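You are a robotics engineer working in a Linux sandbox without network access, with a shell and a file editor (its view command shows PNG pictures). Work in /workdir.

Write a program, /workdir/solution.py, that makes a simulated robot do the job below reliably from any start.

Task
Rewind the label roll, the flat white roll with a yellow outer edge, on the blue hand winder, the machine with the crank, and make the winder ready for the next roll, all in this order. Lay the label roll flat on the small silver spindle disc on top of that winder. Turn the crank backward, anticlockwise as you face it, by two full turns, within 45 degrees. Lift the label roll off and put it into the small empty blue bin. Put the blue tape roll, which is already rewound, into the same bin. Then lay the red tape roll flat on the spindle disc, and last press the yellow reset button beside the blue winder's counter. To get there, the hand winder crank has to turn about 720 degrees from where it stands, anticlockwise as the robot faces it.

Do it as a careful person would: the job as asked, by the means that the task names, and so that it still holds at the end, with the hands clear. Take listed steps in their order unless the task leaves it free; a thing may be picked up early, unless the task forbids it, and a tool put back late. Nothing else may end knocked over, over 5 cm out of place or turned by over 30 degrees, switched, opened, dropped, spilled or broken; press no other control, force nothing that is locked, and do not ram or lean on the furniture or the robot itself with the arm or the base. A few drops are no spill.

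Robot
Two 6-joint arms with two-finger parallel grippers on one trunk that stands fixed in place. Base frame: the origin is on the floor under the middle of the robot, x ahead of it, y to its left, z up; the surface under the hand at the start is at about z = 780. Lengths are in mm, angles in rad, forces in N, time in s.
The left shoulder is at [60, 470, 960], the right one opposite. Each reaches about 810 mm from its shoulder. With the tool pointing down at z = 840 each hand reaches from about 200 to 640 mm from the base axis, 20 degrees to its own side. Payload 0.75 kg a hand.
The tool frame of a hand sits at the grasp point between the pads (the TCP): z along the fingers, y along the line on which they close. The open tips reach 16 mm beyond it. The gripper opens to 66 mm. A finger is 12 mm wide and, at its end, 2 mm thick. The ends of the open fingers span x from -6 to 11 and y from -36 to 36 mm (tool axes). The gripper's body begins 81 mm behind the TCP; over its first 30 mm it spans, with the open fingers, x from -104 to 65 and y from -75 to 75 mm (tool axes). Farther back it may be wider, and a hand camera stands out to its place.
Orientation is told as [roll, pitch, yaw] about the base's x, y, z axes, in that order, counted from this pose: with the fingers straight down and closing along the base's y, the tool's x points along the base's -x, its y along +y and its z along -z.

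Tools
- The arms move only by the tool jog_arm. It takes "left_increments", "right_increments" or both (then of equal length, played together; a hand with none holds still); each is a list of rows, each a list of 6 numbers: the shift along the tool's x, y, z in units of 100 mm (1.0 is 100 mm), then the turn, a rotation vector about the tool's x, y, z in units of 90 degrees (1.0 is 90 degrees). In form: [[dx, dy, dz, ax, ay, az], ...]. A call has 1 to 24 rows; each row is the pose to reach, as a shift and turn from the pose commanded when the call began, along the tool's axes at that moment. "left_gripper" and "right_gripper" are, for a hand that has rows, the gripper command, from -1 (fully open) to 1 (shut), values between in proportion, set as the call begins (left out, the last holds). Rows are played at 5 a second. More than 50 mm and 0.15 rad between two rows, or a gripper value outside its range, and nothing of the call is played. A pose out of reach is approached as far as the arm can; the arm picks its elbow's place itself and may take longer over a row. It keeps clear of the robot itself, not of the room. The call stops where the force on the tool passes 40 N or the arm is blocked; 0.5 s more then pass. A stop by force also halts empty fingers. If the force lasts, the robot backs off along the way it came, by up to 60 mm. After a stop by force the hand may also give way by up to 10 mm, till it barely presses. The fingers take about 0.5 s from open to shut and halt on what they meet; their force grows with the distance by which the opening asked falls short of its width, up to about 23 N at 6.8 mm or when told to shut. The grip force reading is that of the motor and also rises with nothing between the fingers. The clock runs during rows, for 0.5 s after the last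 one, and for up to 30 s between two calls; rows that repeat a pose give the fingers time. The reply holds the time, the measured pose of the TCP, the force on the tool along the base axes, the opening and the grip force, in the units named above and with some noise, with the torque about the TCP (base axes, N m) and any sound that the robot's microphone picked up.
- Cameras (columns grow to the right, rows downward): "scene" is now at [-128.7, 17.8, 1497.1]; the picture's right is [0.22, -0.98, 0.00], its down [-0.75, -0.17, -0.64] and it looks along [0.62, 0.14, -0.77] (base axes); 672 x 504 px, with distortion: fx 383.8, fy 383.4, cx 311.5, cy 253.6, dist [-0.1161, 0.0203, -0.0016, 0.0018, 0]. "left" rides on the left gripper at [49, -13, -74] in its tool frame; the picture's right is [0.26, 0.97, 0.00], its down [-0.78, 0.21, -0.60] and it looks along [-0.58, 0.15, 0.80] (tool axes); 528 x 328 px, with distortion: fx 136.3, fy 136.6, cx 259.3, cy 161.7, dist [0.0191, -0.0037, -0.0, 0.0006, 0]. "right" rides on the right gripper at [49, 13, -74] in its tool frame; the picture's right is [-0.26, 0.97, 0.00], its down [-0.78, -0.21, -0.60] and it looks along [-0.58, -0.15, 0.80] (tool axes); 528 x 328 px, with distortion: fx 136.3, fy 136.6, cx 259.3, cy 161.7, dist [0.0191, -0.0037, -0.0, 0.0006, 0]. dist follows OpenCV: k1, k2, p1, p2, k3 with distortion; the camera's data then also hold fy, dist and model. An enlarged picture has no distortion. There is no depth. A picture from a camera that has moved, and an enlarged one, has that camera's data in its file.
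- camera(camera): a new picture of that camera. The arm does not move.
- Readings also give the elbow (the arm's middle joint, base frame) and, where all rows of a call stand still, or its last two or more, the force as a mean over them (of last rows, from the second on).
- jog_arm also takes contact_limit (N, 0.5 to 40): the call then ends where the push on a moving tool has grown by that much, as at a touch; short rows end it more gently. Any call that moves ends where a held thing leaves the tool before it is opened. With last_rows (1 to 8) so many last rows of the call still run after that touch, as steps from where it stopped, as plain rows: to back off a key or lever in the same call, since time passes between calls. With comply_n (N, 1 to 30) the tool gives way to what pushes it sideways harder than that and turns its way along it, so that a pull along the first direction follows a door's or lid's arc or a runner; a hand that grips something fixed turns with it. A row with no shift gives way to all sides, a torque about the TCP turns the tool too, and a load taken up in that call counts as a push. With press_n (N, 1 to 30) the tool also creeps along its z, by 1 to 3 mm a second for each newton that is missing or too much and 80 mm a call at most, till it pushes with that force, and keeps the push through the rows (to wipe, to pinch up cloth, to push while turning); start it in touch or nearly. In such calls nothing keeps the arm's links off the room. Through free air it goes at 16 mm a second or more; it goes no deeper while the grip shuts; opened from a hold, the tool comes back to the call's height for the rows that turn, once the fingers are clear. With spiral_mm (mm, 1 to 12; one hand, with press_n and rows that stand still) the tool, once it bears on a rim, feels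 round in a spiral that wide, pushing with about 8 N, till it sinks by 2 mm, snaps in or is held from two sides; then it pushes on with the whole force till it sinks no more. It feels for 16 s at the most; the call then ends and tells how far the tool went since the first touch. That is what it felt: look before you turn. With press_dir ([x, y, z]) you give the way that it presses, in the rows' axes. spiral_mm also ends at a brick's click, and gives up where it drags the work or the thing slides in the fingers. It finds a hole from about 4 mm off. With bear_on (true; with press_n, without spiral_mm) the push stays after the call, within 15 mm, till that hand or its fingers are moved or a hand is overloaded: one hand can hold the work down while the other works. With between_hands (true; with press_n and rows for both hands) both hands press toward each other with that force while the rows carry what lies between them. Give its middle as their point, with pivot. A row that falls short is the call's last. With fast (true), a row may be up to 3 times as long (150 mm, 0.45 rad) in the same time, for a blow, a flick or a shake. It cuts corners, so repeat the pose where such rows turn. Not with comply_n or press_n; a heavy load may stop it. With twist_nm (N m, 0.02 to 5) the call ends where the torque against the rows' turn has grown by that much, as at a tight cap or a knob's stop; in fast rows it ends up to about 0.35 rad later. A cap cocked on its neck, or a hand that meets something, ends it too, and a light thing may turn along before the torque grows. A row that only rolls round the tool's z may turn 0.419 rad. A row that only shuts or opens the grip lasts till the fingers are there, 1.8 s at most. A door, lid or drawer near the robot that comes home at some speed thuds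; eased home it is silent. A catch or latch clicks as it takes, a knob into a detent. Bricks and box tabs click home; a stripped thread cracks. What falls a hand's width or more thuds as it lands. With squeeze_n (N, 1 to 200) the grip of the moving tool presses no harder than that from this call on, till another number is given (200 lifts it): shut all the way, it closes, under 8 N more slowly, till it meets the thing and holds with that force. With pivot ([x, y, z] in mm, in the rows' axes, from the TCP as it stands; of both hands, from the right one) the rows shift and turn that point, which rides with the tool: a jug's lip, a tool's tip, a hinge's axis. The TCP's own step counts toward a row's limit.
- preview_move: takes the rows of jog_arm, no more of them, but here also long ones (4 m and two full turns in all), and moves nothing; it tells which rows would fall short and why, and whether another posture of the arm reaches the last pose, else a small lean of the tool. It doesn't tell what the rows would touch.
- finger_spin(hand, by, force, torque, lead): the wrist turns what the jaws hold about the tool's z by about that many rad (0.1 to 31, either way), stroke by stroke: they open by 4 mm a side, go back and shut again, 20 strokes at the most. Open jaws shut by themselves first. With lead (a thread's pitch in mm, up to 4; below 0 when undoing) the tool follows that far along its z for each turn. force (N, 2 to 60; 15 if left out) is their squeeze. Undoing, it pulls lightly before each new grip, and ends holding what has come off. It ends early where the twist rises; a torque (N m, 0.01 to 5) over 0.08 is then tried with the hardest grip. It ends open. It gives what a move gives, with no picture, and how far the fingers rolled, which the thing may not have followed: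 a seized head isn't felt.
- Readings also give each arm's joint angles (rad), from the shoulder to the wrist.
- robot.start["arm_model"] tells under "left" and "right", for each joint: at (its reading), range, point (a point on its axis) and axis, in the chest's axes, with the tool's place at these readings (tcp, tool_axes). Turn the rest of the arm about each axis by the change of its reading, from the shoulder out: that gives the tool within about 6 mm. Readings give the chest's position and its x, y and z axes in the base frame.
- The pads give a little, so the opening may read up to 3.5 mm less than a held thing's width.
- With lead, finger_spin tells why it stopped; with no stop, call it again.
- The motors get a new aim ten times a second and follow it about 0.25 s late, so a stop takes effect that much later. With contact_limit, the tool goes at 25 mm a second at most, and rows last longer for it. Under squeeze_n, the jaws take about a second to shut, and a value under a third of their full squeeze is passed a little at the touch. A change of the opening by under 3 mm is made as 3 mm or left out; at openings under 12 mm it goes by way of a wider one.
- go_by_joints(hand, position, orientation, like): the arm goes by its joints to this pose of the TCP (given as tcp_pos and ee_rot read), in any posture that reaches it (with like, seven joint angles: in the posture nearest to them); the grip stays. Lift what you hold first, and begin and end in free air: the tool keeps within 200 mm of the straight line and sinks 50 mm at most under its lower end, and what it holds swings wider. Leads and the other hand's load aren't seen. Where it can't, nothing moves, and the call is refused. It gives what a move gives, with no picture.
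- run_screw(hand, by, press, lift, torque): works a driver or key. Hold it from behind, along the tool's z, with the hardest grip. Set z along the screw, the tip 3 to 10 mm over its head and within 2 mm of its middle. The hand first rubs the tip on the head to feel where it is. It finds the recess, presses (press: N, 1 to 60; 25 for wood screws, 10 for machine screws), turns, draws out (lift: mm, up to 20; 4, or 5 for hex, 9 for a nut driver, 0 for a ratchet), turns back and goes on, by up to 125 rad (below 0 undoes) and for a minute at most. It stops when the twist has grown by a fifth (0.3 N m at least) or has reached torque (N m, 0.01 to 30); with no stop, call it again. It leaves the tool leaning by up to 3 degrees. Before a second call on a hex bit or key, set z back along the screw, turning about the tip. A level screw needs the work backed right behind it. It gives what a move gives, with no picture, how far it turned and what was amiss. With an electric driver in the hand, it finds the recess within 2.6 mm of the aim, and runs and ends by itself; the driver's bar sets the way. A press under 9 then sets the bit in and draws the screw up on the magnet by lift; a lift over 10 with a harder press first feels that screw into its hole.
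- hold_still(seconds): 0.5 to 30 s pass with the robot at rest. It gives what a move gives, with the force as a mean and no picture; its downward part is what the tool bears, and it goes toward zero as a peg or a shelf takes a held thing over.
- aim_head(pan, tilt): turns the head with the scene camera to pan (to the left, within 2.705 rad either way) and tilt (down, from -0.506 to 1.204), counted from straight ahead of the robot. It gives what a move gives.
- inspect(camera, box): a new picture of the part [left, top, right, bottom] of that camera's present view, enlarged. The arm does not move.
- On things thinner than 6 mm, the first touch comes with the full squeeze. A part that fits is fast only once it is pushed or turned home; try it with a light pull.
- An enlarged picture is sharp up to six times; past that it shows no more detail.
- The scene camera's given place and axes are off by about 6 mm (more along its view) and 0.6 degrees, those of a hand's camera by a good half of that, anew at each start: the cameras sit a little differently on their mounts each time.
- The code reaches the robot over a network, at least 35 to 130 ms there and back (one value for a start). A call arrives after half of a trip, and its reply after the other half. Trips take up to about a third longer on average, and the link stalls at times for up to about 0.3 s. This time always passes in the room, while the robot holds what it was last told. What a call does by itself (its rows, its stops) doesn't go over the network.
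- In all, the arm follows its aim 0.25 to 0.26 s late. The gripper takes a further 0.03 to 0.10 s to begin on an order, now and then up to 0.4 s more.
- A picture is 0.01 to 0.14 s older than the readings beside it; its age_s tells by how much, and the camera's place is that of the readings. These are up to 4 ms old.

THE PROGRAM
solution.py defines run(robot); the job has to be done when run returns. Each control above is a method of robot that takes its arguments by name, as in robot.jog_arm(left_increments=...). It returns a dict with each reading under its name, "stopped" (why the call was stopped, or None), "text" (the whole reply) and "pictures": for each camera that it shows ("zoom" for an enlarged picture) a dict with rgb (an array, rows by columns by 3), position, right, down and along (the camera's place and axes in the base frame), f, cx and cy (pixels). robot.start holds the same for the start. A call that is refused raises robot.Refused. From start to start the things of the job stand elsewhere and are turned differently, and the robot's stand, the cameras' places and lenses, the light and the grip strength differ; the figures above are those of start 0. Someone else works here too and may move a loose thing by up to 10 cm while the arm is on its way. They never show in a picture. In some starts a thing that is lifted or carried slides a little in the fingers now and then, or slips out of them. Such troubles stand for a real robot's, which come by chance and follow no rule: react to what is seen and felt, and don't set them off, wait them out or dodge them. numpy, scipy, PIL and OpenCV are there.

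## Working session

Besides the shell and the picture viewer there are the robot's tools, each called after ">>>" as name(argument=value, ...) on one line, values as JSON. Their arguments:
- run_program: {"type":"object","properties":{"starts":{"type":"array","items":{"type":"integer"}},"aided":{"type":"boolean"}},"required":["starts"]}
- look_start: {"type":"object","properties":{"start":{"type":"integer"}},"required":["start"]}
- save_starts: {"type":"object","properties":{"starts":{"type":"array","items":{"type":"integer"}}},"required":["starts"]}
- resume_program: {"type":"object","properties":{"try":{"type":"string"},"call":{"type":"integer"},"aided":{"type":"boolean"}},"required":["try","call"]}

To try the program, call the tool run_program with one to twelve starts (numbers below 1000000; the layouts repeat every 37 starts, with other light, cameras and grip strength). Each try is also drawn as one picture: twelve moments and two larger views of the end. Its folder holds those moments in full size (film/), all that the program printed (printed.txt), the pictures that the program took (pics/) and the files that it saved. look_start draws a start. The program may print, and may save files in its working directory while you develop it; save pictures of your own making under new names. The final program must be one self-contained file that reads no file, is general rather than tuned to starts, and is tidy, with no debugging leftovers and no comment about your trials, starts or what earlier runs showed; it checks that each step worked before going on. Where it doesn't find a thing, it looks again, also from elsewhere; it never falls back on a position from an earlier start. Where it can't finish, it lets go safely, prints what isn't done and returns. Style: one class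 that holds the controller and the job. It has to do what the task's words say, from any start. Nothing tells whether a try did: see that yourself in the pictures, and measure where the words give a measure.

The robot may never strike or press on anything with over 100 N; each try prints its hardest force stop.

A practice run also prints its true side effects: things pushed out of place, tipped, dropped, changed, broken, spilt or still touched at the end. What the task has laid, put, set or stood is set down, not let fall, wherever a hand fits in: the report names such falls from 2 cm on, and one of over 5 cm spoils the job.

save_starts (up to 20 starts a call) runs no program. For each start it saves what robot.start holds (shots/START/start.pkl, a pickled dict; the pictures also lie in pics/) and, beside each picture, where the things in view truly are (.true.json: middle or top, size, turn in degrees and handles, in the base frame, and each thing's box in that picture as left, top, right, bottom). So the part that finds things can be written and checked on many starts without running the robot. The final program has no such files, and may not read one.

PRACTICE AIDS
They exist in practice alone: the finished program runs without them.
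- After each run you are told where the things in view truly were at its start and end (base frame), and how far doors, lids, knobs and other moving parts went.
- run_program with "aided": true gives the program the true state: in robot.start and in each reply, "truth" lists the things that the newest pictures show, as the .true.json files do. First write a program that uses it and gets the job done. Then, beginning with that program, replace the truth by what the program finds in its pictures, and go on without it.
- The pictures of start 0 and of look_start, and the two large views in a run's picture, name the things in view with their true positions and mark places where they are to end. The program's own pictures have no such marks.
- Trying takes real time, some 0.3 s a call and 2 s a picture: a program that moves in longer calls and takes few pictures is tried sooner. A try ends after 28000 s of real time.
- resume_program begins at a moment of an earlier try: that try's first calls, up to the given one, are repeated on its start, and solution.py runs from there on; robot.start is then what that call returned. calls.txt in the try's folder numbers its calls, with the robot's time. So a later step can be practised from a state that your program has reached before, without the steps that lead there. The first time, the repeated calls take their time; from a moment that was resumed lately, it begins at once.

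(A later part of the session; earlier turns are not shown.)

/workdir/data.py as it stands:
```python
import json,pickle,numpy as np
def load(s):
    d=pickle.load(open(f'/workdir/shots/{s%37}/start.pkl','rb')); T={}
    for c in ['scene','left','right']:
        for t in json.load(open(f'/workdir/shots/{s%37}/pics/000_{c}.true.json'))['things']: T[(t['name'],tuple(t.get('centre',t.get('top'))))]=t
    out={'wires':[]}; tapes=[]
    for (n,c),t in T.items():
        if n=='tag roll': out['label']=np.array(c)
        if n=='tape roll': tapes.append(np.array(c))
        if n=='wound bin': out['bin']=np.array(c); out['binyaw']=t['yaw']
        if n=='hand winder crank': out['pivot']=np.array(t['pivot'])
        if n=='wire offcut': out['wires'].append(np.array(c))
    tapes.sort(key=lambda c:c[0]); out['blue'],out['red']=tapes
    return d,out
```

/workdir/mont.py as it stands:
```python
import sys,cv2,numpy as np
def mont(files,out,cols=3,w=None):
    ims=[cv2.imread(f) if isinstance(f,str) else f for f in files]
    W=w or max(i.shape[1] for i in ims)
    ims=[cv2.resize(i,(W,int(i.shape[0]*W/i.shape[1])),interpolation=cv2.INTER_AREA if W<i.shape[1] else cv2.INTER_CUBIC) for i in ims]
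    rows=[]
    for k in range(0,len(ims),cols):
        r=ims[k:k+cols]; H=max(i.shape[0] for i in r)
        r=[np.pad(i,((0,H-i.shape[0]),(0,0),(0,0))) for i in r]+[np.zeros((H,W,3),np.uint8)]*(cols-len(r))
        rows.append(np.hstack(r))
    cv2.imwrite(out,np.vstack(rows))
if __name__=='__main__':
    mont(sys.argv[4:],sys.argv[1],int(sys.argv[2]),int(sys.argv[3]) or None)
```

```bash
cd /workdir; sed -n 1180,1510p job.py; cat dbg.py
```

```text
    def pick(self, name, options):
        roll = ROLLS[name]
        onward = np.min([after + costs for _, _, after, costs in options], 0)
        total = self.grip_costs(name, self.rolls[name]) + onward
        if total.min() > 2 * TOO_COSTLY:
            raise Retry(f"there is no way to take the {name}")
        hand, tilt, side = GRIPS[total.argmin()]
        grip = wall_grip(roll, tilt, side)
        solids = self.solids(name, self.rolls[name])
        self.rolls[name] = self.best_yaw(hand, grip, self.rolls[name], open_gap(roll), solids)[1]
        self.set_gap(hand, open_gap(roll))
        self.travel(hand, raised(compose(self.rolls[name], grip), HOVER + 10))
        for span, height in ((110, roll.depth + 14), (30, 0)):
            self.sight_roll(hand, name, span)
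            goal = compose(self.rolls[name], grip)
            self.move(hand, raised(goal, roll.depth + 14), within=2.5)
            self.move(hand, raised(goal, height), step=6, within=2.5)
        self.set_gap(hand, 0)
        del self.rolls[name]
        if not 6 < self.gap(hand) < roll.radius - roll.hole + 7:
            self.set_gap(hand, open_gap(roll))
            raise Retry(f"the grip missed the {name}")
        self.load = Load(hand, name, grip)
        self.move(hand, self.within_reach(hand, raised(goal, HOVER)), step=10)

    def plan_put(self, options):
        """The best of these places for the held roll: its kind, its middle and the roll's frame."""
        hand, name, grip = self.load
        roll, plans = ROLLS[name], []
        for kind, place, after, _ in options:
            solids = self.solids(work=place)
            for lean in np.array([0, -5, 5, -10, 10]) * DEG:
                leant = compose(Pose(Z * roll.radius * abs(lean), about(Y, lean)), grip)
                cost, frame = self.best_yaw(hand, leant, place, open_gap(roll) - 6, solids)
                cost += self.tilt_cost(place, lean_of(leant)) + (lean / 0.1) ** 2
                plans.append((cost + after, kind, frame, lean))
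        cost, kind, frame, lean = min(plans, key=lambda plan: plan[0])
        if cost > 4 * TOO_COSTLY:
            raise Retry(f"there is no way to lay the {name} down")
        aside = 3.0 * np.sign(grip.p[1]) * (kind == "disc")  # keeps the inner finger off the pin
        return kind, frame.p, compose(frame, Pose(np.array([0, aside, roll.radius * abs(lean)]), about(Y, lean)))

    def way_into_bin(self, hand, tool):
        """The level offset from a pose in the bin at which hand and load best pass the rim."""
        steps = np.arange(-24, 25, 4)
        offsets = grid(steps, steps, [0]) @ self.bin.R.T
        points = np.vstack([to_base(raised(tool, height), self.outline(hand)) for height in (62, 38)])
        room = clearance(points + offsets[:, None], bin_solids(self.bin, THICK_WALL), 16).min(1)
        reach = self.reach_for(hand, Pose(tool.p + offsets + 74 * Z, tool.R))
        return offsets[np.argmin(excess(reach, REACH - 8, 3) + 0.1 * np.linalg.norm(offsets, axis=1) - room)]

    def put(self, options):
        """Takes the held roll to the best of these places and sets it down there."""
        hand, name, _ = self.load
        shot = self.look(hand)
        kind, place, frame = self.plan_put(options)
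        high, middle, low = DESCENTS[kind]
        entry = self.way_into_bin(hand, compose(frame, self.load.grip)) if kind == "bin" else 0

        def above(height, aside=entry):
            return compose(Pose(frame.p + aside + height * Z, frame.R), self.load.grip)

        if kind == "bench":
            self.travel(hand, self.within_reach(hand, above(high)))
            self.look(hand)
        else:
            build, pose, sight = {"disc": (self.build_winder, self.winder, self.sight_winder),
                                  "bin": (self.build_bin, self.bin, self.sight_bin)}[kind]
            self.travel(hand, self.vantage(hand, shot, self.within_reach(hand, above(high)), build, pose))
            sight(hand, FAR)
            self.move(hand, self.within_reach(hand, above(high)))
            self.move(hand, above(middle), step=8, within=2.5)
            if not self.still_there(hand, build, pose):
                sight(hand, FAR)
        self.move(hand, above(middle), step=8, within=2.5)
        if kind == "bin":
            if self.push(hand, above(middle), -Z, middle - low, 7.0, 6.0) < middle - low - 7:
                raise Retry(f"the {name} catches on the bin's rim")
            self.move(hand, above(low, aside=0), step=5, free=False)
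        else:
            self.move(hand, above(low), step=8, within=2.5)
        left_over = low - self.push(hand, above(low, aside=0), -Z, low + 32, 7.0, 4.0)
        if not -22 < left_over < (35 if kind == "bin" else 14):
            raise Retry(f"the {name} does not come to rest where it should")
        self.release(place)

    def push(self, hand, start, direction, length, lag, stride, least=0.0):
        """Feels along a line till the tool trails by lag, and relaxes; gives how far it got.

        Short of the least distance it pushes on till the robot stops it.
        """
        got = 0.0
        for distance in np.arange(stride, length + 0.1, stride):
            try:
                self.move(hand, Pose(start.p + distance * direction, start.R), step=60, free=False)
            except Retry:
                if self.load and self.gap(hand) < 4:
                    raise
                return max(got, (self.pose(hand).p - start.p) @ direction)
            got = (self.pose(hand).p - start.p) @ direction
            if distance - got > lag and got > least:
                break
        self.relax(hand)
        return got

    def relax(self, hand):
        """Takes the load off the arm without moving it."""
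        self.follow(hand, self.joints_now(hand), 60, free=False)

    def release(self, place):
        hand, name, grip = self.load
        x, y, _ = compose(self.pose(hand), inverse(grip)).p
        self.set_gap(hand, self.gap(hand) + 14)
        self.load = None
        self.rolls[name] = Pose(np.array([x, y, place[2]]), np.eye(3))
        self.move_by(hand, 20 * Z, step=6)
        self.move(hand, self.within_reach(hand, raised(self.pose(hand), HOVER - 15)))

    def withdraw(self):
        """Takes both hands back from where a step went wrong."""
        self.surveyed = None
        if self.load and self.gap(self.load.hand) < 4:
            self.load = None
        for hand in HANDS:
            pose = self.pose(hand)
            if clearance(to_base(pose, hand_points(0)), self.solids()).min() < 25 or pose.p[2] < TABLE + 50:
                if not self.holds(hand):
                    self.set_gap(hand, max(self.gap(hand), 36))
                way = Z if self.holds(hand) else unit(Z * 0.5 - pose.R[:, 2])
                self.move(hand, self.within_reach(hand, Pose(pose.p + 40 * way, pose.R)), step=8)

    def bring(self, name, goal):
        """One leg of a roll's way to the disc or the bin; true if it is there already."""
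        self.survey()
        if self.load and self.load.name != name:
            self.set_aside()
            return False
        if not self.load and name not in self.rolls:
            self.seek(name)
        if self.lies(name, goal):
            return True
        options = self.destinations(name, goal)
        if not self.load:
            self.pick(name, options)
        self.put(options)
        return False

    def set_aside(self):
        """Lays the held roll on a free part of the bench."""
        self.put([("bench", place, cost, None) for place, cost in self.relay_places(self.load.name)])

    # ---------------------------------------------------------------------- crank and button

    def crank_pose(self, angle, lean, back=0.0):
        """The tool on the crank's handle, leaning sideways about it, or drawn back from it."""
        R = self.winder.R @ about(X, lean) @ tool_axes(0.0, CRANK_TILT)
        p = to_base(self.winder, handle_place(angle) + CRANK_GRIP * X)
        return Pose(p - (3 + back) * R[:, 2], R)

    def look_at_crank(self):
        """Reads the crank's angle in the scene camera, within half a turn of what it was."""
        self.park("left")
        shot = self.zoom(to_base(self.winder, grid((-100, 0), (-80, 80), (10, 160))))
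        eye, angles = to_local(self.winder, shot["frame"].p), self.crank + np.arange(-180, 180) * DEG
        scores = [self.match(shot, placed(crank_model(angle, eye), self.winder), self.winder.p,
                             np.zeros((1, 6)))[0] @ [1, 0.3] for angle in angles]
        if max(scores) < 0.45:
            raise Retry("the crank is not in sight")
        self.crank = angles[np.argmax(scores)]

    def stroke_end(self):
        """Strokes are quarter turns that end on the diagonals, where the hand has room."""
        goal = self.crank_goal
        way = np.sign(goal - self.crank)
        diagonal = (np.round((self.crank + way * 70 * DEG) / (np.pi / 2) - 0.5) + 0.5) * np.pi / 2
        return self.crank + way * min(abs(diagonal - self.crank), abs(goal - self.crank), 100 * DEG)

    def sweep_handle(self, hand, angles, leans, back, **options):
        path = [self.joints_for(hand, self.crank_pose(angle, lean, back))
                for angle, lean in zip(np.linspace(*angles, 13), np.linspace(*leans, 13))]
        self.follow(hand, path[1:], **options)

    def stroke(self, hand, end, lean):
        """Turns the held crank, and learns on the way where its circle truly runs."""
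        angles = np.linspace(self.crank, end, 4)
        leans = lean + self.crank - angles
        for i in range(3):
            self.crank = angles[i + 1]
            self.sweep_handle(hand, angles[i:i + 2], leans[i:i + 2], 0, step=13, free=False)
            error = self.pose(hand).p - self.crank_pose(self.crank, leans[i + 1]).p
            along = self.winder.R @ [0, np.cos(self.crank), -np.sin(self.crank)]
            self.shift[hand] = self.shift[hand] - error + along * (error @ along)
        self.relax(hand)

    def wind(self):
        """Turns the crank toward its goal; true if it is there already.

        The handle is fixed to its crank, so the hand turns with it and grips anew for each stroke.
        """
        hand, goal, lean = "left", self.crank_goal, None
        if not self.bring("label roll", "disc"):
            return False
        self.look_at_crank()
        if abs(goal - self.crank) < 12 * DEG:
            return True
        self.set_gap(hand, CRANK_GAP)
        for _ in range(14):
            if abs(goal - self.crank) < 8 * DEG:
                break
            end = self.stroke_end()
            before, lean = lean, (end - self.crank) / 2
            if before is None:
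                self.travel(hand, self.crank_pose(self.crank, lean, 60))
                self.sight_winder(hand, FAR)
                self.move(hand, self.crank_pose(self.crank, lean, CRANK_BACK))
            else:
                self.sweep_handle(hand, (self.crank, self.crank), (-before, lean), CRANK_BACK, step=20)
            self.sight_crank(hand)
            end = self.crank + np.clip(end - self.crank, -100 * DEG, 100 * DEG)
            self.move(hand, self.crank_pose(self.crank, lean), step=8, within=3)
            self.set_gap(hand, 0)
            if not 10 < self.gap(hand) < 26:
                raise Retry("the grip missed the crank's handle")
            start = self.crank
            self.stroke(hand, end, lean)
            lean = end - start - lean
            self.set_gap(hand, CRANK_GAP)
            self.move_by(hand, -CRANK_BACK * self.pose(hand).R[:, 2], step=10)
        self.move_by(hand, -20 * self.pose(hand).R[:, 2])
        return False

    def press_reset(self):
        """Presses the button with the shut fingertips; true if it was felt to go home."""
        hand, inward = "left", self.winder.R[:, 0]
        stances = grid(np.arange(-40, 21, 10), (55, 62, 69, 76)) * DEG
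        R = np.array([self.winder.R @ tool_axes(yaw, tilt) for yaw, tilt in stances])
        p = to_base(self.winder, BUTTON + Z) - R @ NOSE
        cost = sum(self.costs(hand, Pose(p - back * inward, R), hand_points(gap), self.solids(), -30 * inward)
                   for back, gap in ((10, 0), (35, FULL_GAP)))
        best = np.argmin(cost + 8 * (1 - R[:, :, 2] @ inward))

        def before_button(distance, height=0.0):
            return Pose(p[best] - distance * inward + height * Z, R[best])

        self.set_gap(hand, FULL_GAP)
        self.travel(hand, before_button(60, 30))
        self.sight_winder(hand, FAR)
        self.move(hand, before_button(25), step=10, within=3)
        self.sight_winder(hand, NEAR)
        self.set_gap(hand, 0)
        self.move(hand, before_button(8), step=8, within=2)
        travel = self.push(hand, before_button(8), inward, 8 + BUTTON_TRAVEL + 9, 4.0, 2.5, 11.0) - 8
        self.move(hand, before_button(50), step=10)
        return 2 < travel < BUTTON_TRAVEL + 4.5

    # ------------------------------------------------------------------------------- the job

    def get_ready(self):
        """Clears the view, finds the winder and learns the errors of the hands."""
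        for hand in HANDS:
            self.restate_aim(hand, self.reading(hand))
            self.park(hand)
            self.calibrate_camera(hand)
        for self.pan in (0.12, 0.5, -0.3):
            self.face(self.pan)
            self.winder = self.find_winder()
            if self.winder:
                break
        else:
            raise Retry("the winder is not in sight")
        self.look_at_crank()
        self.crank_goal = self.crank + 4 * np.pi
        self.survey()
        self.travel("left", compose(self.winder, Pose(np.array([-150.0, -40, 190]), tool_axes(-0.15, 30 * DEG))))
        self.sight_winder("left", 1.7 * FAR)
        self.shift["right"] = self.usual_shift = 0.6 * self.shift["left"]  # the scene camera's share
        return True

    def all_in_place(self):
        """True if all rolls are where they are to end; else one of them is moved on."""
        return all(self.bring(name, goal) for name, goal in END_PLACES.items())

    def finish(self):
        return self.all_in_place() and self.press_reset() and self.all_in_place()

    def persist(self, step, tries=12):
        """Repeats a step, with a new look each time, till it reports that it is done."""
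        troubled = False
        for _ in range(tries):
            try:
                if troubled:
                    troubled = False
                    self.withdraw()
                if step():
                    return True
            except (Retry, self.robot.Refused) as why:
                troubled = True
                print(f"A step went wrong: {why}")
        return False

    def let_go(self):
        """Lays down what is held and takes the hands clear."""
        self.withdraw()
        if self.load:
            self.set_aside()
        for hand in HANDS:
            self.set_gap(hand, FULL_GAP)
            self.park(hand)
        return True

    def run(self):
        steps = [("find the winder and the bin", self.get_ready),
                 ("lay the label roll on the disc", partial(self.bring, "label roll", "disc")),
                 ("turn the crank back by two turns", self.wind),
                 ("put the label roll into the bin", partial(self.bring, "label roll", "bin")),
                 ("put the blue tape roll into the bin", partial(self.bring, "blue tape roll", "bin")),
                 ("lay the red tape roll on the disc", partial(self.bring, "red tape roll", "disc")),
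                 ("press the reset button", self.finish)]
        while steps and self.persist(steps[0][1]):
            steps.pop(0)
        if steps:
            self.persist(self.let_go, tries=4)
            print("Not done: " + "; ".join(title for title, _ in steps) + ".")
        else:
            print("The job is done.")


def run(robot):
    WinderJob(robot).run()
"""dev wrapper: logs to log.txt, overlays to ov/, raw shots to shots.pkl"""
import os,sys,time,pickle,traceback,json
import numpy as np,cv2
import job
from job import *
np.set_printoptions(precision=1,suppress=True,linewidth=220)
def f(a,n=1): return '['+' '.join(f'{v:.{n}f}' for v in np.ravel(a))+']'
class Spy:
    def __init__(s,r,o): s._r=r; s._o=o; s.start=r.start; s.Refused=r.Refused; s.n=0; s.truth={}
    def __getattr__(s,k):
        fn=getattr(s._r,k)
        def g(**kw):
            s.n+=1; r=fn(**kw)
            for t in r.get('truth') or []:
                if t['name'].startswith('hand winder') and 'now' in t: s.truth[t['name']]=t['now']
            snd=[l for l in r.get('text','').split('\n') if any(w in l for w in('sound','heard','click','thud'))]
            if snd or r.get('stopped'): s._o.log('REPLY',k,str(snd)[:150],(r.get('stopped') or '')[:80])
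            s.last=r; return r
        return g
class Dbg(WinderJob):
    def __init__(s,robot):
        s.out=open('log.txt','w'); s.k=0; os.makedirs('ov',exist_ok=True); os.makedirs('raw',exist_ok=True); s.t0=time.process_time(); s.ov=None; s.depth=0
        super().__init__(Spy(robot,s))
    def log(s,*a): print(f"c{s.robot.n} t{s.reply.get('t',0):.0f}",' '*s.depth,*a,file=s.out,flush=True)
    def flush(s):
        if s.ov is not None: cv2.imwrite(f'ov/{s.k:03d}.jpg',s.ov)
    def picture(s,camera,region=None):
        s.flush(); sh=super().picture(camera,region); s.k+=1; sh['k']=s.k; sh['cam']=camera
        s.ov=cv2.resize(sh['rgb'][...,::-1],None,fx=2,fy=2,interpolation=cv2.INTER_CUBIC)
        if camera in HANDS:
            cs,_=cv2.findContours((sh['mask']<.5).astype(np.uint8),cv2.RETR_LIST,cv2.CHAIN_APPROX_SIMPLE); cv2.drawContours(s.ov,[c*2 for c in cs],-1,(0,128,255),1)
        cv2.putText(s.ov,str(s.k),(5,30),0,1,(0,255,255),2)
        st={k:getattr(s,k) for k in('reply','aim','shift','twist','mount','load','winder','bin','crank','rolls','litter','shoulder','white','trim','pan','crank_goal','usual_shift')}
        st['reply']={k:v for k,v in st['reply'].items() if k not in('pictures','text')}
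        raw={k:v for k,v in sh.items() if k not in('rgb','tone','edges','colours','mask')}
        raw['png']=cv2.imencode('.png',sh['rgb'])[1]; raw['mask']=cv2.imencode('.png',sh['mask'].astype(np.uint8))[1]
        pickle.dump((raw,st,s.robot.last.get('truth')),open(f'raw/{s.k:03d}.pkl','wb'))
        return sh
    def locate(s,shot,build,pose,doubt,others=(),wide=True):
        p,sc=super().locate(shot,build,pose,doubt,others,wide)
        s.fits=getattr(s,'fits',[])+[(p,sc,shot,build,others)]
        return p,sc
    def correct(s,h,seen,known):
        a=s.pose(h); super().correct(h,seen,known); b=s.pose(h)
        s.log('corr',h[0],f(b.p-a.p),f(turn_of(b.R@a.R.T)/DEG),'shift',f(s.shift[h]),'tw',f(turn_of(s.twist[h])/DEG))
    def move(s,h,goal,step=15.,within=None,free=True):
        n=s.robot.n; super().move(h,goal,step,within,free); p=s.pose(h)
        s.log('move',h[0],f(goal.p,0),'err',f(p.p-goal.p),f'{np.linalg.norm(turn_of(p.R@goal.R.T))/DEG:.1f}d','n',s.robot.n-n,'F',f(s.reply[h+'_ft_force'],0))
    def sweep_handle(s,h,angles,leans,back,**k):
        super().sweep_handle(h,angles,leans,back,**k)
        if not back: s.log('sweep',f(np.array(angles)/DEG,0),'err',f(s.pose(h).p-s.crank_pose(angles[1],leans[1]).p),'F',f(s.reply[h+'_ft_force'],0))
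    def travel(s,h,goal):
        super().travel(h,goal); p=s.pose(h); q,r=s.joints(h,s.reading(h))
        s.log('travel',h[0],f(goal.p,0),'err',f(p.p-goal.p),f'tilt {np.arccos(-goal.R[2,2])/DEG:.0f} q',f(q,2),f'r{r:.0f} trim',f(s.trim[h]*1000,0))
    def set_gap(s,h,g):
        super().set_gap(h,g); s.log('gap',h[0],f'{g:.0f} ->',s.gap(h))
    def look(s,h):
        if not s.holds(h): return super().look(h)
        a=s.load.grip; s.fits=[]; r=super().look(h); b=s.load.grip
        s.drawbest(); s.fits=[x for x in s.fits]; d=compose(a,inverse(b)); s.log('load #%d'%s.k,f(s.fits[-1][1],2),'d',f(d.p),f(turn_of(d.R)/DEG),'grip',f(b.p),'gap',s.gap(s.load.hand)); s.fits=[]; return r
    def draw(s,shot,build,p,others=(),col=(0,255,0)):
        m,so=build(p,shot['frame'].p); m=s.visible(shot,m,[*so,*others])
        for q in s.project(shot,m.edges[:,:3]): cv2.circle(s.ov,tuple(((q+.5)*2).astype(int)),1,col,-1)
    def drawbest(s):
        if s.fits:
            p,sc,shot,build,others=max(s.fits,key=lambda x:x[1][0] if x[2]['cam']!='scene' and len(s.fits)!=3 else x[1].prod())
            if shot['k']==s.k: s.draw(shot,build,p,others,(0,255,0) if sc[0]>.45 else (255,0,255))
    def find_litter(s,shot):
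        L=super().find_litter(shot)
        for t in L:
            for q in s.project(shot,circle(t.p,26,16)[:,:3]): cv2.circle(s.ov,tuple(((q+.5)*2).astype(int)),2,(0,0,255),-1)
        return L
def wrap(name,post=None,pre=None):
    def g(s,*a,**k):
        if pre: s.log(name,pre(s,*a))
        s.fits=[]; s.depth+=bool(pre)
        try: r=getattr(super(Dbg,s),name)(*a,**k)
        except Exception as e:
            s.drawbest(); s.log(name,'#%d'%s.k,'EXC',repr(e)[:160],[f(x[1],2) for x in s.fits[-6:]]); raise
        finally: s.depth-=bool(pre)
        if post: s.drawbest(); s.log(name,'#%d'%s.k,post(s,r,*a))
        return r
    setattr(Dbg,name,g)
P=lambda p:'None' if p is None else f(p.p,0)+f(turn_of(p.R)/DEG,0)
best=lambda s:[f(x[1],2) for x in sorted(s.fits,key=lambda x:-x[1].prod())[:3]]
wrap('find_roll',lambda s,r,sh,n,*a:f'{n} {P(r[0])} {r[1]:.2f} {best(s)}')
wrap('find_bin',lambda s,r,*a:f'{P(r)} {best(s)}')
wrap('find_winder',lambda s,r,*a:f'{P(r)} {f(s.fits[-1][1],2)}')
cr=lambda s,r,*a:f'{s.crank/DEG:.0f} truth {s.robot.truth.get("hand winder crank")} {f([x[1][0] for x in s.fits],2)}'
wrap('look_at_crank',cr); wrap('sight_crank',cr)
wrap('sight_well',lambda s,r,*a:f([x[1][0] for x in s.fits],2))
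wrap('still_there',lambda s,r,*a:f([x[1][0] for x in s.fits],2))
wrap('vantage',lambda s,r,h,sh,hov,*a:f(r.p-hov.p,0))
wrap('stroke',lambda s,r,h,*a:f'shift {f(s.shift[h])} F {f(s.reply[h+"_ft_force"],0)}')
wrap('calibrate_camera',lambda s,r,h:f'{f(s.mount[h].p)} {f(s.fits[-1][1],2)}')
wrap('push',lambda s,r,*a:f'got {r:.1f} of {a[3]:.0f} truth {s.robot.truth}')
wrap('destinations',lambda s,r,*a:' '.join(f'{k}{f(p.p[:2],0)}{af:.0f}+{c[:len(c)//2].min():.0f}/{c[len(c)//2:].min():.0f}' for k,p,af,c in r))
for n in('bring','pick','put','wind','press_reset','withdraw','seek','let_go'): wrap(n,pre=lambda s,*a:' '.join(x for x in a if isinstance(x,str)))
def run(robot,fn=None):
    j=Dbg(robot)
    try: (fn or Dbg.run)(j)
    except Exception:
        j.log(traceback.format_exc()); print(traceback.format_exc()[-500:])
    j.flush(); j.log('end cpu',time.process_time()-j.t0)
```

```bash
cd /workdir; cat t21.py; cat plan.py; cat off.py; cat ed.py; python3 - <<'E'
import pickle
s=pickle.load(open('shots/0/start.pkl','rb'))
print(s['arm_model']['left'])
E
```

```text
import plan,job,sys
from off import *
j=plan.make(22); j.litter=[]; j.rolls={}; j.bin=None
for w in((579,290),(579,390),(629,290)):
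  j.winder=Pose(np.r_[w,780.],np.eye(3))
  for tilt in(20,27) if w==(579,290) else (22,):
    job.CRANK_TILT=tilt*DEG; print(w,tilt,'lean cols -15..90')
    for a in range(0,360,45):
        j.crank=a*DEG; so=j.solids(); so=[s for i,s in enumerate(so) if i!=6]; o=f'{a:3d}'
        for l in range(-15,91,15):
            P=j.crank_pose(a*DEG,l*DEG); q,r=j.joints('left',P); pts=to_base(P,hand_points(46)); 
            far=hand_points(46)[:,2]<-30
            c=np.minimum(clearance(pts,so),pts[:,2]-780)
            o+=f' |{q[4]:4.2f} {q[3]:4.1f} {c[far].min():3.0f}'
        print(o,f'r{r:.0f} q5 {q[5]:.1f}')
"""offline planner simulation on the true layouts"""
import sys,time
from off import *
from data import load
def make(s):
    d,T=load(s)
    class R: start=d; Refused=RuntimeError
    d['left_opening']=d['right_opening']=16.; j=WinderJob(R); j.overview={'frame':Pose(np.array([-128.,18,1497]),None)}
    j.winder=Pose(np.r_[T['pivot'][:2],780.],np.eye(3)); j.bin=Pose(np.r_[T['bin'][:2],780.],about(Z,(T['binyaw']-90)*DEG))
    for n,k in(('label roll','label'),('blue tape roll','blue'),('red tape roll','red')): j.rolls[n]=Pose(np.r_[T[k][:2],780+ROLLS[n].height/2],np.eye(3))
    j.litter=[tube(np.r_[w[:2],780.],np.r_[w[:2],789.],26) for w in T['wires']]
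    return j
def sim(s):
    j=make(s); o=f'{s:2d}'; worst=0
    for name,goal in(('label roll','disc'),('label roll','bin'),('blue tape roll','bin'),('red tape roll','disc')):
        roll=ROLLS[name]; o+=' |'
        for leg in range(4):
            opts=j.destinations(name,goal)
            onward=np.min([a+c for _,_,a,c in opts],0); pc=j.grip_costs(name,j.rolls[name]); tot=pc+onward; k=tot.argmin()
            hand,tilt,side=GRIPS[k]; grip=wall_grip(roll,tilt,side); del j.rolls[name]; j.load=Load(hand,name,grip)
            kind,place,frame=j.plan_put(opts); tool=compose(frame,grip); P=Pose(place,np.eye(3))
            c=j.costs(hand,Pose(tool.p[None],tool.R[None]),hand_points(open_gap(roll)-6),j.solids(work=P))[0]
            o+=f' {hand[0]}{lean_of(tool)/DEG:.0f}:{pc[k]:.0f}>{c:.0f}'
            if kind=='bin':
                room=clearance(to_base(tool,hand_points(open_gap(roll)-6)),bin_solids(j.bin,22)).min(); q=to_local(j.bin,place)
                o+=f' ({q[0]:.0f},{q[1]:.0f},{q[2]:.0f}) rm{room:.0f}'
                w=j.way_into_bin(hand,tool)@j.bin.R; o+=f' e{w[0]:.0f},{w[1]:.0f}'
                if 'blue' in name: o+=f' ov{87.2-np.linalg.norm((place-j.rolls["label roll"].p)[:2]):.0f}'
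            worst=max(worst,c,pc[k]); j.load=None; j.rolls[name]=P
            if kind==goal: break
    return o+(f'  WORST {worst:.0f}' if worst>15 else '')
if __name__=='__main__':
    from multiprocessing import Pool
    t=time.time()
    with Pool(2) as p:
        for l in p.imap(sim,[int(a) for a in sys.argv[1:]] or range(37)): print(l,flush=True)
    print(time.time()-t)
import pickle,glob,cv2,numpy as np
import job
from job import *
from mont import mont
np.set_printoptions(precision=2,suppress=True,linewidth=200)
class Rb:
    Refused=RuntimeError
def get(run,k):
    d=glob.glob(f'/workdir/runs/{run}*')[0] if not run.startswith('/') else run
    raw,st,truth=pickle.load(open(f'{d}/raw/{k:03d}.pkl','rb'))
    j=WinderJob.__new__(WinderJob); j.__dict__.update(st); j.random=np.random.default_rng(0); j.robot=Rb(); j.mount.setdefault('scene',ORIGIN); j.trim={h:np.zeros(6) for h in HANDS}
    sh=dict(raw); sh['rgb']=cv2.imdecode(raw['png'],1); sh['mask']=np.ones(sh['rgb'].shape[:2],np.float32)
    j.overview=getattr(j,'overview',sh); white=getattr(j,'white',np.ones(3))
    if sh['cam'] in HANDS:
        for fg in finger_points(j.gap(sh['cam'])): j.blank(sh,to_base(j.pose(sh['cam']),fg))
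        white=np.median(sh['rgb'][sh['mask']==0],0)+10
    j.add_maps(sh,white)
    j.picture=lambda *a,**k:dict(sh); j.zoom=lambda *a:dict(sh)
    return j,sh,truth
def draw(j,sh,pts,K=2,box=None,gamma=.7,col=(0,255,0),im=None):
    if im is None:
        im=cv2.resize(sh['rgb'][...,::-1],None,fx=K,fy=K,interpolation=cv2.INTER_CUBIC); im=(255*(im/255.)**gamma).astype(np.uint8)
    for q in j.project(sh,pts[:,:3]): cv2.circle(im,tuple(((q+.5)*K).astype(int)),1,col,-1)
    return im if box is None else im[box[1]*K:box[3]*K,box[0]*K:box[2]*K]
class Ed:
    def __init__(s,f='job.py'): s.f=f; s.s=open(f).read()
    def rep(s,a,b):
        assert s.s.count(a)==1,(s.s.count(a),a)
        s.s=s.s.replace(a,b)
    def cut(s,a,b,new):
        assert s.s.count(a)==1,(s.s.count(a),a)
        i=s.s.index(a); j=s.s.index(b,i+1); s.s=s.s[:i]+new+s.s[j:]
    def save(s): compile(s.s,s.f,'exec'); open(s.f,'w').write(s.s)
{'at': [0.64769, -0.10071, 0.0, 1.39661, 0.00052, 1.85494, 0.64647], 'range': [[-3.05433, 3.05433], [-1.81514, 1.22173], [0.0, 0.0], [0.03491, 3.10669], [-3.05433, 3.05433], [-1.8326, 2.19911], [-3.05433, 3.05433]], 'point': [[60.0, 470.0, -48.0], [60.0, 470.0, 0.0], [60.0, 470.0, 0.0], [83.2, 452.5, 304.5], [236.7, 336.3, 358.7], [313.5, 278.3, 385.9], [312.7, 278.8, 281.2]], 'axis': [[0.0, 0.0, -1.0], [0.6033, 0.7975, 0.0], [0.0, 0.0, 0.0], [0.6033, 0.7975, 0.0], [-0.7676, 0.5806, -0.2714], [0.6034, 0.7974, -0.0005], [0.0077, -0.0052, 1.0]], 'slides': [False, False, False, False, False, False, False], 'tcp': [312.0, 279.3, 186.2], 'tool_axes': [[-1.0, 0.0004, 0.0069], [0.0004, 1.0, 0.0052], [-0.0069, 0.0052, -1.0]]}
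```

```bash
cd /workdir; python3 t21.py; ls; ls */014_start22 2>/dev/null | head -20
```

```text
(579, 290) 20 lean cols -15..90
  0 |0.70 -0.2  40 |0.85  0.2  40 |1.05  0.5  40 |1.25  0.7  40 |1.45  0.8  40 |1.63  1.0  29 |1.79  1.1   6 |1.93  1.3   6 r528 q5 -0.6
 45 |0.65 -0.3  40 |0.76  0.2  40 |0.94  0.5  40 |1.14  0.7  40 |1.34  0.9  40 |1.53  1.0  14 |1.70  1.2   6 |1.85  1.3   6 r503 q5 -0.7
 90 |0.55 -0.3  40 |0.64  0.2  40 |0.82  0.5  40 |1.03  0.7  25 |1.25  0.9   6 |1.45  1.0   6 |1.64  1.2   6 |1.81  1.3   6 r498 q5 -0.8
135 |0.43 -0.4  10 |0.54  0.2  13 |0.76  0.6   6 |0.99  0.8   6 |1.23  0.9   6 |1.44  1.0   6 |1.64  1.1  -8 |1.83  1.3 -29 r517 q5 -0.9
180 |0.39 -0.3   6 |0.55  0.3   6 |0.79  0.6   6 |1.04  0.7   6 |1.28  0.9   6 |1.51  1.0   1 |1.71  1.1 -24 |1.89  1.3 -45 r547 q5 -0.8
225 |0.44 -0.2   6 |0.64  0.3  13 |0.89  0.5   6 |1.15  0.7   6 |1.39  0.8   6 |1.61  1.0   6 |1.81  1.1  -8 |1.97  1.3 -29 r570 q5 -0.6
270 |0.56 -0.1  40 |0.76  0.3  40 |1.01  0.5  40 |1.26  0.7  25 |1.49  0.8   6 |1.69  0.9   6 |1.87  1.1   6 |2.01  1.3   3 r574 q5 -0.6
315 |0.66 -0.1  40 |0.85  0.2  40 |1.07  0.5  40 |1.30  0.6  40 |1.51  0.8  40 |1.70  1.0  14 |1.86  1.1   6 |1.99  1.3   6 r557 q5 -0.6
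(579, 290) 27 lean cols -15..90
  0 |0.52 -0.1  40 |0.70  0.3  40 |0.91  0.6  40 |1.13  0.8  40 |1.34  0.9  40 |1.52  1.1  38 |1.68  1.2  21 |1.83  1.4  21 r505 q5 -0.7
 45 |0.47 -0.2  40 |0.60  0.3  40 |0.81  0.6  40 |1.03  0.8  40 |1.23  1.0  40 |1.43  1.1  26 |1.60  1.2  21 |1.76  1.4  21 r479 q5 -0.8
 90 |0.36 -0.4  40 |0.47  0.3  40 |0.69  0.7  40 |0.92  0.9  37 |1.15  1.0  22 |1.36  1.1  21 |1.55  1.3  21 |1.73  1.4  10 r475 q5 -0.9
135 |0.24 -0.4  25 |0.39  0.5  28 |0.64  0.8  23 |0.89  0.9  21 |1.13  1.0  21 |1.35  1.1  14 |1.56  1.2  -9 |1.74  1.4 -29 r495 q5 -0.9
180 |0.20 -0.3  21 |0.41  0.6  21 |0.68  0.8  21 |0.94  0.9  21 |1.19  1.0  13 |1.41  1.1  -2 |1.62  1.2 -25 |1.79  1.3 -45 r525 q5 -0.8
225 |0.26 -0.0  23 |0.51  0.5  28 |0.78  0.7  23 |1.05  0.8  21 |1.29  0.9  21 |1.51  1.0  14 |1.70  1.2  -9 |1.86  1.3 -29 r548 q5 -0.7
270 |0.39  0.0  40 |0.63  0.4  40 |0.89  0.6  40 |1.14  0.8  37 |1.37  0.9  22 |1.58  1.0  21 |1.75  1.2  21 |1.90  1.3  10 r552 q5 -0.6
315 |0.49 -0.0  40 |0.71  0.4  40 |0.95  0.6  40 |1.18  0.8  40 |1.39  0.9  40 |1.58  1.0  26 |1.75  1.2  21 |1.88  1.3  21 r535 q5 -0.6
(579, 390) 22 lean cols -15..90
  0 |0.68 -0.3  40 |0.72  0.1  40 |0.85  0.5  40 |1.03  0.7  40 |1.22  0.9  40 |1.40  1.1  31 |1.57  1.2  10 |1.74  1.4  10 r456 q5 -0.8
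 45 |0.66 -0.4  40 |0.65  0.1  40 |0.76  0.5  40 |0.93  0.8  40 |1.12  1.0  40 |1.31  1.2  17 |1.50  1.3  10 |1.68  1.4  10 r436 q5 -0.9
 90 |0.57 -0.5  40 |0.53  0.1  40 |0.63  0.5  40 |0.82  0.9  28 |1.03  1.1  11 |1.24  1.2  10 |1.45  1.3  10 |1.65  1.5  10 r435 q5 -1.0
135 |0.45 -0.6  14 |0.42  0.1  17 |0.56  0.7  11 |0.78  0.9  10 |1.01  1.1  10 |1.24  1.2  10 |1.45  1.3  -8 |1.66  1.4 -29 r453 q5 -1.0
180 |0.38 -0.6  10 |0.39  0.2  10 |0.58  0.7  10 |0.82  0.9  10 |1.06  1.0  10 |1.29  1.1   0 |1.51  1.2 -24 |1.71  1.4 -45 r479 q5 -1.0
225 |0.39 -0.5  11 |0.47  0.3  17 |0.68  0.6  11 |0.92  0.8  10 |1.15  1.0  10 |1.37  1.1  10 |1.58  1.2  -8 |1.77  1.3 -29 r497 q5 -0.9
270 |0.49 -0.3  40 |0.60  0.2  40 |0.80  0.6  40 |1.02  0.8  28 |1.24  0.9  11 |1.44  1.0  10 |1.63  1.2  10 |1.80  1.3   7 r498 q5 -0.8
315 |0.61 -0.3  40 |0.70  0.2  40 |0.87  0.5  40 |1.07  0.7  40 |1.27  0.9  40 |1.46  1.1  17 |1.63  1.2  10 |1.79  1.3  10 r482 q5 -0.8
(629, 290) 22 lean cols -15..90
  0 |0.73 -0.2  40 |0.87  0.2  40 |1.06  0.5  40 |1.26  0.7  40 |1.44  0.9  40 |1.61  1.0  31 |1.75  1.2  10 |1.87  1.4  10 r558 q5 -0.5
 45 |0.68 -0.2  40 |0.79  0.2  40 |0.95  0.5  40 |1.14  0.7  40 |1.33  0.9  40 |1.51  1.1  17 |1.67  1.2  10 |1.80  1.4  10 r534 q5 -0.6
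 90 |0.58 -0.3  40 |0.67  0.2  40 |0.84  0.5  40 |1.04  0.7  28 |1.24  0.9  11 |1.44  1.1  10 |1.61  1.2  10 |1.77  1.4  10 r530 q5 -0.7
135 |0.48 -0.3  14 |0.58  0.2  17 |0.78  0.6  11 |1.00  0.8  10 |1.23  0.9  10 |1.43  1.1  10 |1.62  1.2  -8 |1.79  1.4 -29 r548 q5 -0.7
180 |0.44 -0.3  10 |0.59  0.3  10 |0.82  0.6  10 |1.06  0.7  10 |1.29  0.9  10 |1.51  1.0   0 |1.70  1.2 -24 |1.85  1.4 -45 r576 q5 -0.6
225 |0.49 -0.2  11 |0.68  0.3  17 |0.92  0.5  11 |1.17  0.7  10 |1.40  0.9  10 |1.62  1.0  10 |1.80  1.2  -8 |1.93  1.4 -29 r598 q5 -0.4
270 |0.60 -0.1  40 |0.80  0.3  40 |1.04  0.5  40 |1.27  0.7  28 |1.50  0.8  11 |1.70  1.0  10 |1.86  1.2  10 |1.96  1.5   7 r602 q5 -0.3
315 |0.69 -0.1  40 |0.88  0.2  40 |1.09  0.5  40 |1.31  0.7  40 |1.51  0.8  40 |1.69  1.0  17 |1.83  1.2  10 |1.93  1.4  10 r585 q5 -0.4
__pycache__
bins.py
data.py
dbg.py
dev.py
e1.py
e2.py
ed.py
fit0.py
fr.py
fr2.py
job.py
last.py
lg.py
meas.py
meas2.py
mont.py
off.py
pics
plan.py
runs
shots
solution.py
start0
summ.py
t1.py
t10.py
t11.py
t12.py
t13.py
t14.py
t15.py
t16.py
t17.py
t18.py
t19.py
t2.py
t20.py
t21.py
t22.py
t23.py
t24.py
t3.py
t4.py
t5.py
t6.py
t7.py
t8.py
t9.py
tab.py
v
calls.txt
film
film.png
log.txt
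ov
pics
printed.txt
raw
solution.py
```

```bash
cd /workdir; for d in runs/013_* runs/014_*; do echo "== $d"; grep -B1 -A1 "REPLY.*\(force\|blocked\)" $d/log.txt | grep -v '^--' | cut -c1-190 | head -24; done 2>/dev/null | head -150
```

```text
== runs/013_start10
== runs/013_start11
c322 t493   move l [559 108 866] err [-3.5 -3.0 -0.4] 0.5d n 1 F [-5 -1 -1]
c323 t493   REPLY jog_arm [] stopped in row 1 (left hand): the force on the tool passed its limit at 40 N (th
c323 t494   push #53 got 16.5 of 20 truth {'hand winder crank': -710.3, 'hand winder reset button': 3.7, 'hand winder spindle': -4261.6}
== runs/013_start12
== runs/013_start13
== runs/013_start15
== runs/013_start17
c171 t268    still_there #33 [0.64]
c172 t268    REPLY jog_arm [] stopped in row 1 (left hand): the force on the tool passed its limit at 40 N (th
c172 t269    put #33 EXC Retry('stopped in row 1 (left hand): the force on the tool passed its limit at 40 N (the readings are from after the stop); the commanded pose is now the measur ['[0
c330 t476   move l [549 159 866] err [-3.7 -1.8 -0.7] 0.5d n 1 F [-26 20 8]
c331 t476   REPLY jog_arm [] stopped in row 1 (left hand): the force on the tool passed its limit at 40 N (th
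c331 t477   push #57 got 16.3 of 20 truth {'hand winder crank': -718.3, 'hand winder reset button': 6.0, 'hand winder spindle': -4310.0}
== runs/013_start18
c314 t459   move l [540 69 866] err [-3.2 0.2 -1.1] 0.1d n 1 F [-22 28 3]
c315 t459   REPLY jog_arm [] stopped in row 1 (left hand): the force on the tool passed its limit at 40 N (th
c315 t460   push #53 got 14.3 of 20 truth {'hand winder crank': -719.2, 'hand winder reset button': 3.9, 'hand winder spindle': -4315.5}
== runs/013_start19
== runs/013_start5
c368 t554   move l [554 64 866] err [-3.2 -2.9 -0.4] 0.3d n 1 F [-23 25 3]
c369 t554   REPLY jog_arm [] stopped in row 1 (left hand): the force on the tool passed its limit at 40 N (th
c369 t555   push #63 got 16.8 of 20 truth {'hand winder crank': -711.5, 'hand winder reset button': 4.1, 'hand winder spindle': -4269.2}
== runs/013_start6
== runs/013_start7
c355 t532   move l [558 62 866] err [-3.8 -0.9 -0.8] 0.3d n 1 F [-17 13 5]
c356 t532   REPLY jog_arm [] stopped in row 1 (left hand): the force on the tool passed its limit at 40 N (th
c356 t533   push #64 got 16.2 of 20 truth {'hand winder crank': -716.7, 'hand winder reset button': 3.7, 'hand winder spindle': -4300.4}
== runs/013_start8
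c339 t492   move l [552 76 866] err [-3.8 -1.6 -1.7] 0.4d n 1 F [-23 21 6]
c340 t492   REPLY jog_arm [] stopped in row 1 (left hand): the force on the tool passed its limit at 40 N (th
c340 t493   push #58 got 16.2 of 20 truth {'hand winder crank': -716.3, 'hand winder reset button': 4.1, 'hand winder spindle': -4297.9}
== runs/014_start20
== runs/014_start21
== runs/014_start22
== runs/014_start23
== runs/014_start28
== runs/014_start32
c250 t402  bring blue tape roll bin
c251 t402   REPLY jog_arm [] stopped in row 2 (left hand): the force on the tool passed its limit at 40 N (th
c251 t404   bring #47 EXC Retry('stopped in row 2 (left hand): the force on the tool passed its limit at 40 N (the readings are from after the stop); the commanded pose is now the measur []
c251 t404  bring blue tape roll bin
c252 t404   REPLY jog_arm [] stopped in row 3 (left hand): the force on the tool passed its limit at 40 N (th
c252 t405   bring #47 EXC Retry('stopped in row 3 (left hand): the force on the tool passed its limit at 40 N (the readings are from after the stop); the commanded pose is now the measur []
c276 t444    push #52 got 35.2 of 36 truth {'hand winder crank': -713.2, 'hand winder reset button': -0.0, 'hand winder spindle': -4279.5}
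c277 t444    REPLY jog_arm [] stopped in row 3 (left hand): the force on the tool passed its limit at 40 N (th
c277 t445    put #52 EXC Retry('stopped in row 3 (left hand): the force on the tool passed its limit at 40 N (the readings are from after the stop); the commanded pose is now the measur []
c278 t446  bring blue tape roll bin
c279 t446   REPLY jog_arm [] stopped in row 2 (left hand): the force on the tool passed its limit at 40 N (th
c279 t448   bring #52 EXC Retry('stopped in row 2 (left hand): the force on the tool passed its limit at 40 N (the readings are from after the stop); the commanded pose is now the measur []
c399 t617   move l [549 106 866] err [-4.0 -0.5 -1.8] 0.3d n 1 F [-23 22 6]
c400 t617   REPLY jog_arm [] stopped in row 1 (left hand): the force on the tool passed its limit at 40 N (th
c400 t618   push #70 got 16.0 of 23 truth {'hand winder crank': -713.4, 'hand winder reset button': 4.1, 'hand winder spindle': -4280.4}
== runs/014_start33
== runs/014_start35
== runs/014_start42
== runs/014_start44
== runs/014_start47
== runs/014_start55
c173 t298  bring label roll bin
c174 t298   REPLY jog_arm [] stopped in row 3 (left hand): the force on the tool passed its limit at 40 N (th
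c174 t299   bring #32 EXC Retry('stopped in row 3 (left hand): the force on the tool passed its limit at 40 N (the readings are from after the stop); the commanded pose is now the measur []
c174 t299  bring label roll bin
c175 t299   REPLY jog_arm [] stopped in row 3 (left hand): the force on the tool passed its limit at 40 N (th
c175 t301   bring #32 EXC Retry('stopped in row 3 (left hand): the force on the tool passed its limit at 40 N (the readings are from after the stop); the commanded pose is now the measur []
```

```bash
cd /workdir; cat t23.py; cat t24.py; cat summ.py; python3 - <<'E'
import pickle
s=pickle.load(open('shots/0/start.pkl','rb'))
print(s['arm_model']['right']['axis'])
E
```

```text
"""benchmark of the first winder sighting with a held roll"""
from off import *
import re,sys,job
from multiprocessing import Pool
cases=[]
for d in sorted(glob.glob('/workdir/runs/01[3-9]_*')):
    L=open(d+'/log.txt').read().split('\n')
    for i,l in enumerate(L):
        if 'vantage #' in l and 'travel l' in L[i+1] and float(re.search(r'\[\S+ \S+ (\S+)\]',L[i+1])[1])>990:
            cases.append((d,int(re.search(r'#(\d+)',L[i+2])[1]),re.search(r'\[.*\]',l)[0]))
def one(c):
    d,k,v=c; j,sh,tr=get(d,k)
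    if not j.load: return None
    sc=[]; o=j.sight
    def sg(*a,**kw): r=o(*a,**kw); sc.append(r[1]); return r
    j.sight=sg; ok=1
    try: j.sight_winder('left',FAR)
    except Retry: ok=0
    bel=compose(j.pose('left'),inverse(j.load.grip)).p
    R=[t for t in tr if 'roll' in t['name'] and 'centre' in t]; 
    R=min(R,key=lambda t:np.linalg.norm(t['centre']-bel))
    hub=np.array([min((579,629),key=lambda x:abs(x-j.winder.p[0])),min((290,340,390),key=lambda y:abs(y-j.winder.p[1])),780])
    return d[-11:],k,v,ok,to_local(j.winder,bel)-(R['centre']-hub),max(sc)
if __name__=='__main__':
    exec(sys.argv[1] if len(sys.argv)>1 else '')
    with Pool(2) as p: res=[r for r in p.map(one,cases) if r]
    for r in res:
        if not r[3] or np.abs(r[4]).max()>6 or r[5]<.5: print(*r[:4],r[4].round(),f'{r[5]:.2f}')
    E=np.array([r[4] for r in res if r[3]]); print(len(res),'fail',len(res)-len(E),'mean',E.mean(0),'rms',np.sqrt((E**2).mean(0)),'score',np.percentile([r[5] for r in res],[0,10,50]))
    import collections; print(collections.Counter(r[2] for r in res))
from off import *
ims=[]
for run,k in(('014_start22',13),('014_start22',28),('014_start32',13)):
    j,sh,tr=get(run,k); j.look('left'); bel=compose(j.pose('left'),inverse(j.load.grip)).p
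    R=min([t for t in tr if 'roll' in t['name'] and 'centre' in t],key=lambda t:np.linalg.norm(t['centre']-bel))
    hub=np.array([579,min((290,340,390),key=lambda y:abs(y-j.winder.p[1])),780])
    P=Pose(bel-(R['centre']-hub),np.eye(3)); piv=Pose(bel,np.eye(3)); off=compose(inverse(piv),P); oth=j.load_solids('left')
    fits=[j.locate(sh,lambda at,eye:j.build_winder(compose(at,off),eye),piv,np.array([1.5,1.5,1.5,3*DEG,3*DEG,3*DEG]),oth) for _ in range(5)]
    at,sc=max(fits,key=lambda f:f[1][0]); print(at.p-bel,turn_of(at.R)/DEG,sc,[round(f[1][0],2) for f in fits])
    m,so=j.build_winder(compose(at,off),sh['frame'].p); m=j.visible(sh,m,so+oth); print(len(m.edges))
    ims.append(draw(j,sh,m.edges,K=2,gamma=.6,col=(0,0,255))[:340])
cv2.imwrite('v/a.png',np.vstack(ims))
import sys,glob,re
for d in sorted(glob.glob(f'/workdir/runs/{sys.argv[1]}_*'),key=lambda d:int(d.split('start')[1])):
    L=open(d+'/log.txt').read().split('\n'); o=[]
    for l in L:
        w=l.split()
        if len(w)<3: continue
        if 'EXC' in l:
            m=l[l.index('EXC')+4:][:70]
            if not o or m not in o[-1]: o.append(f'\n   !{w[0]} {w[2]} {w[3]} {m}\n  ')
        elif w[2]=='pick': o.append(w[3][0].upper())
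        elif w[2]=='push': o.append(f'{w[5]}/{w[7]}')
        elif w[2]=='sight_crank' and w[6]!='None': o.append(f'{float(w[4])+float(w[6]):+.0f}')
        elif w[2]=='end': o.append(f'{w[1]} cpu{float(w[4]):.0f}')
    print(d.split('/')[-1],' '.join(o))
[[0.0, 0.0, 1.0], [0.0014, 1.0, 0.0], [0.0, 0.0, 0.0], [0.0014, 1.0, 0.0], [0.9486, -0.0014, 0.3164], [0.0009, 1.0, 0.0015], [-0.0092, 0.0015, -1.0]]
```

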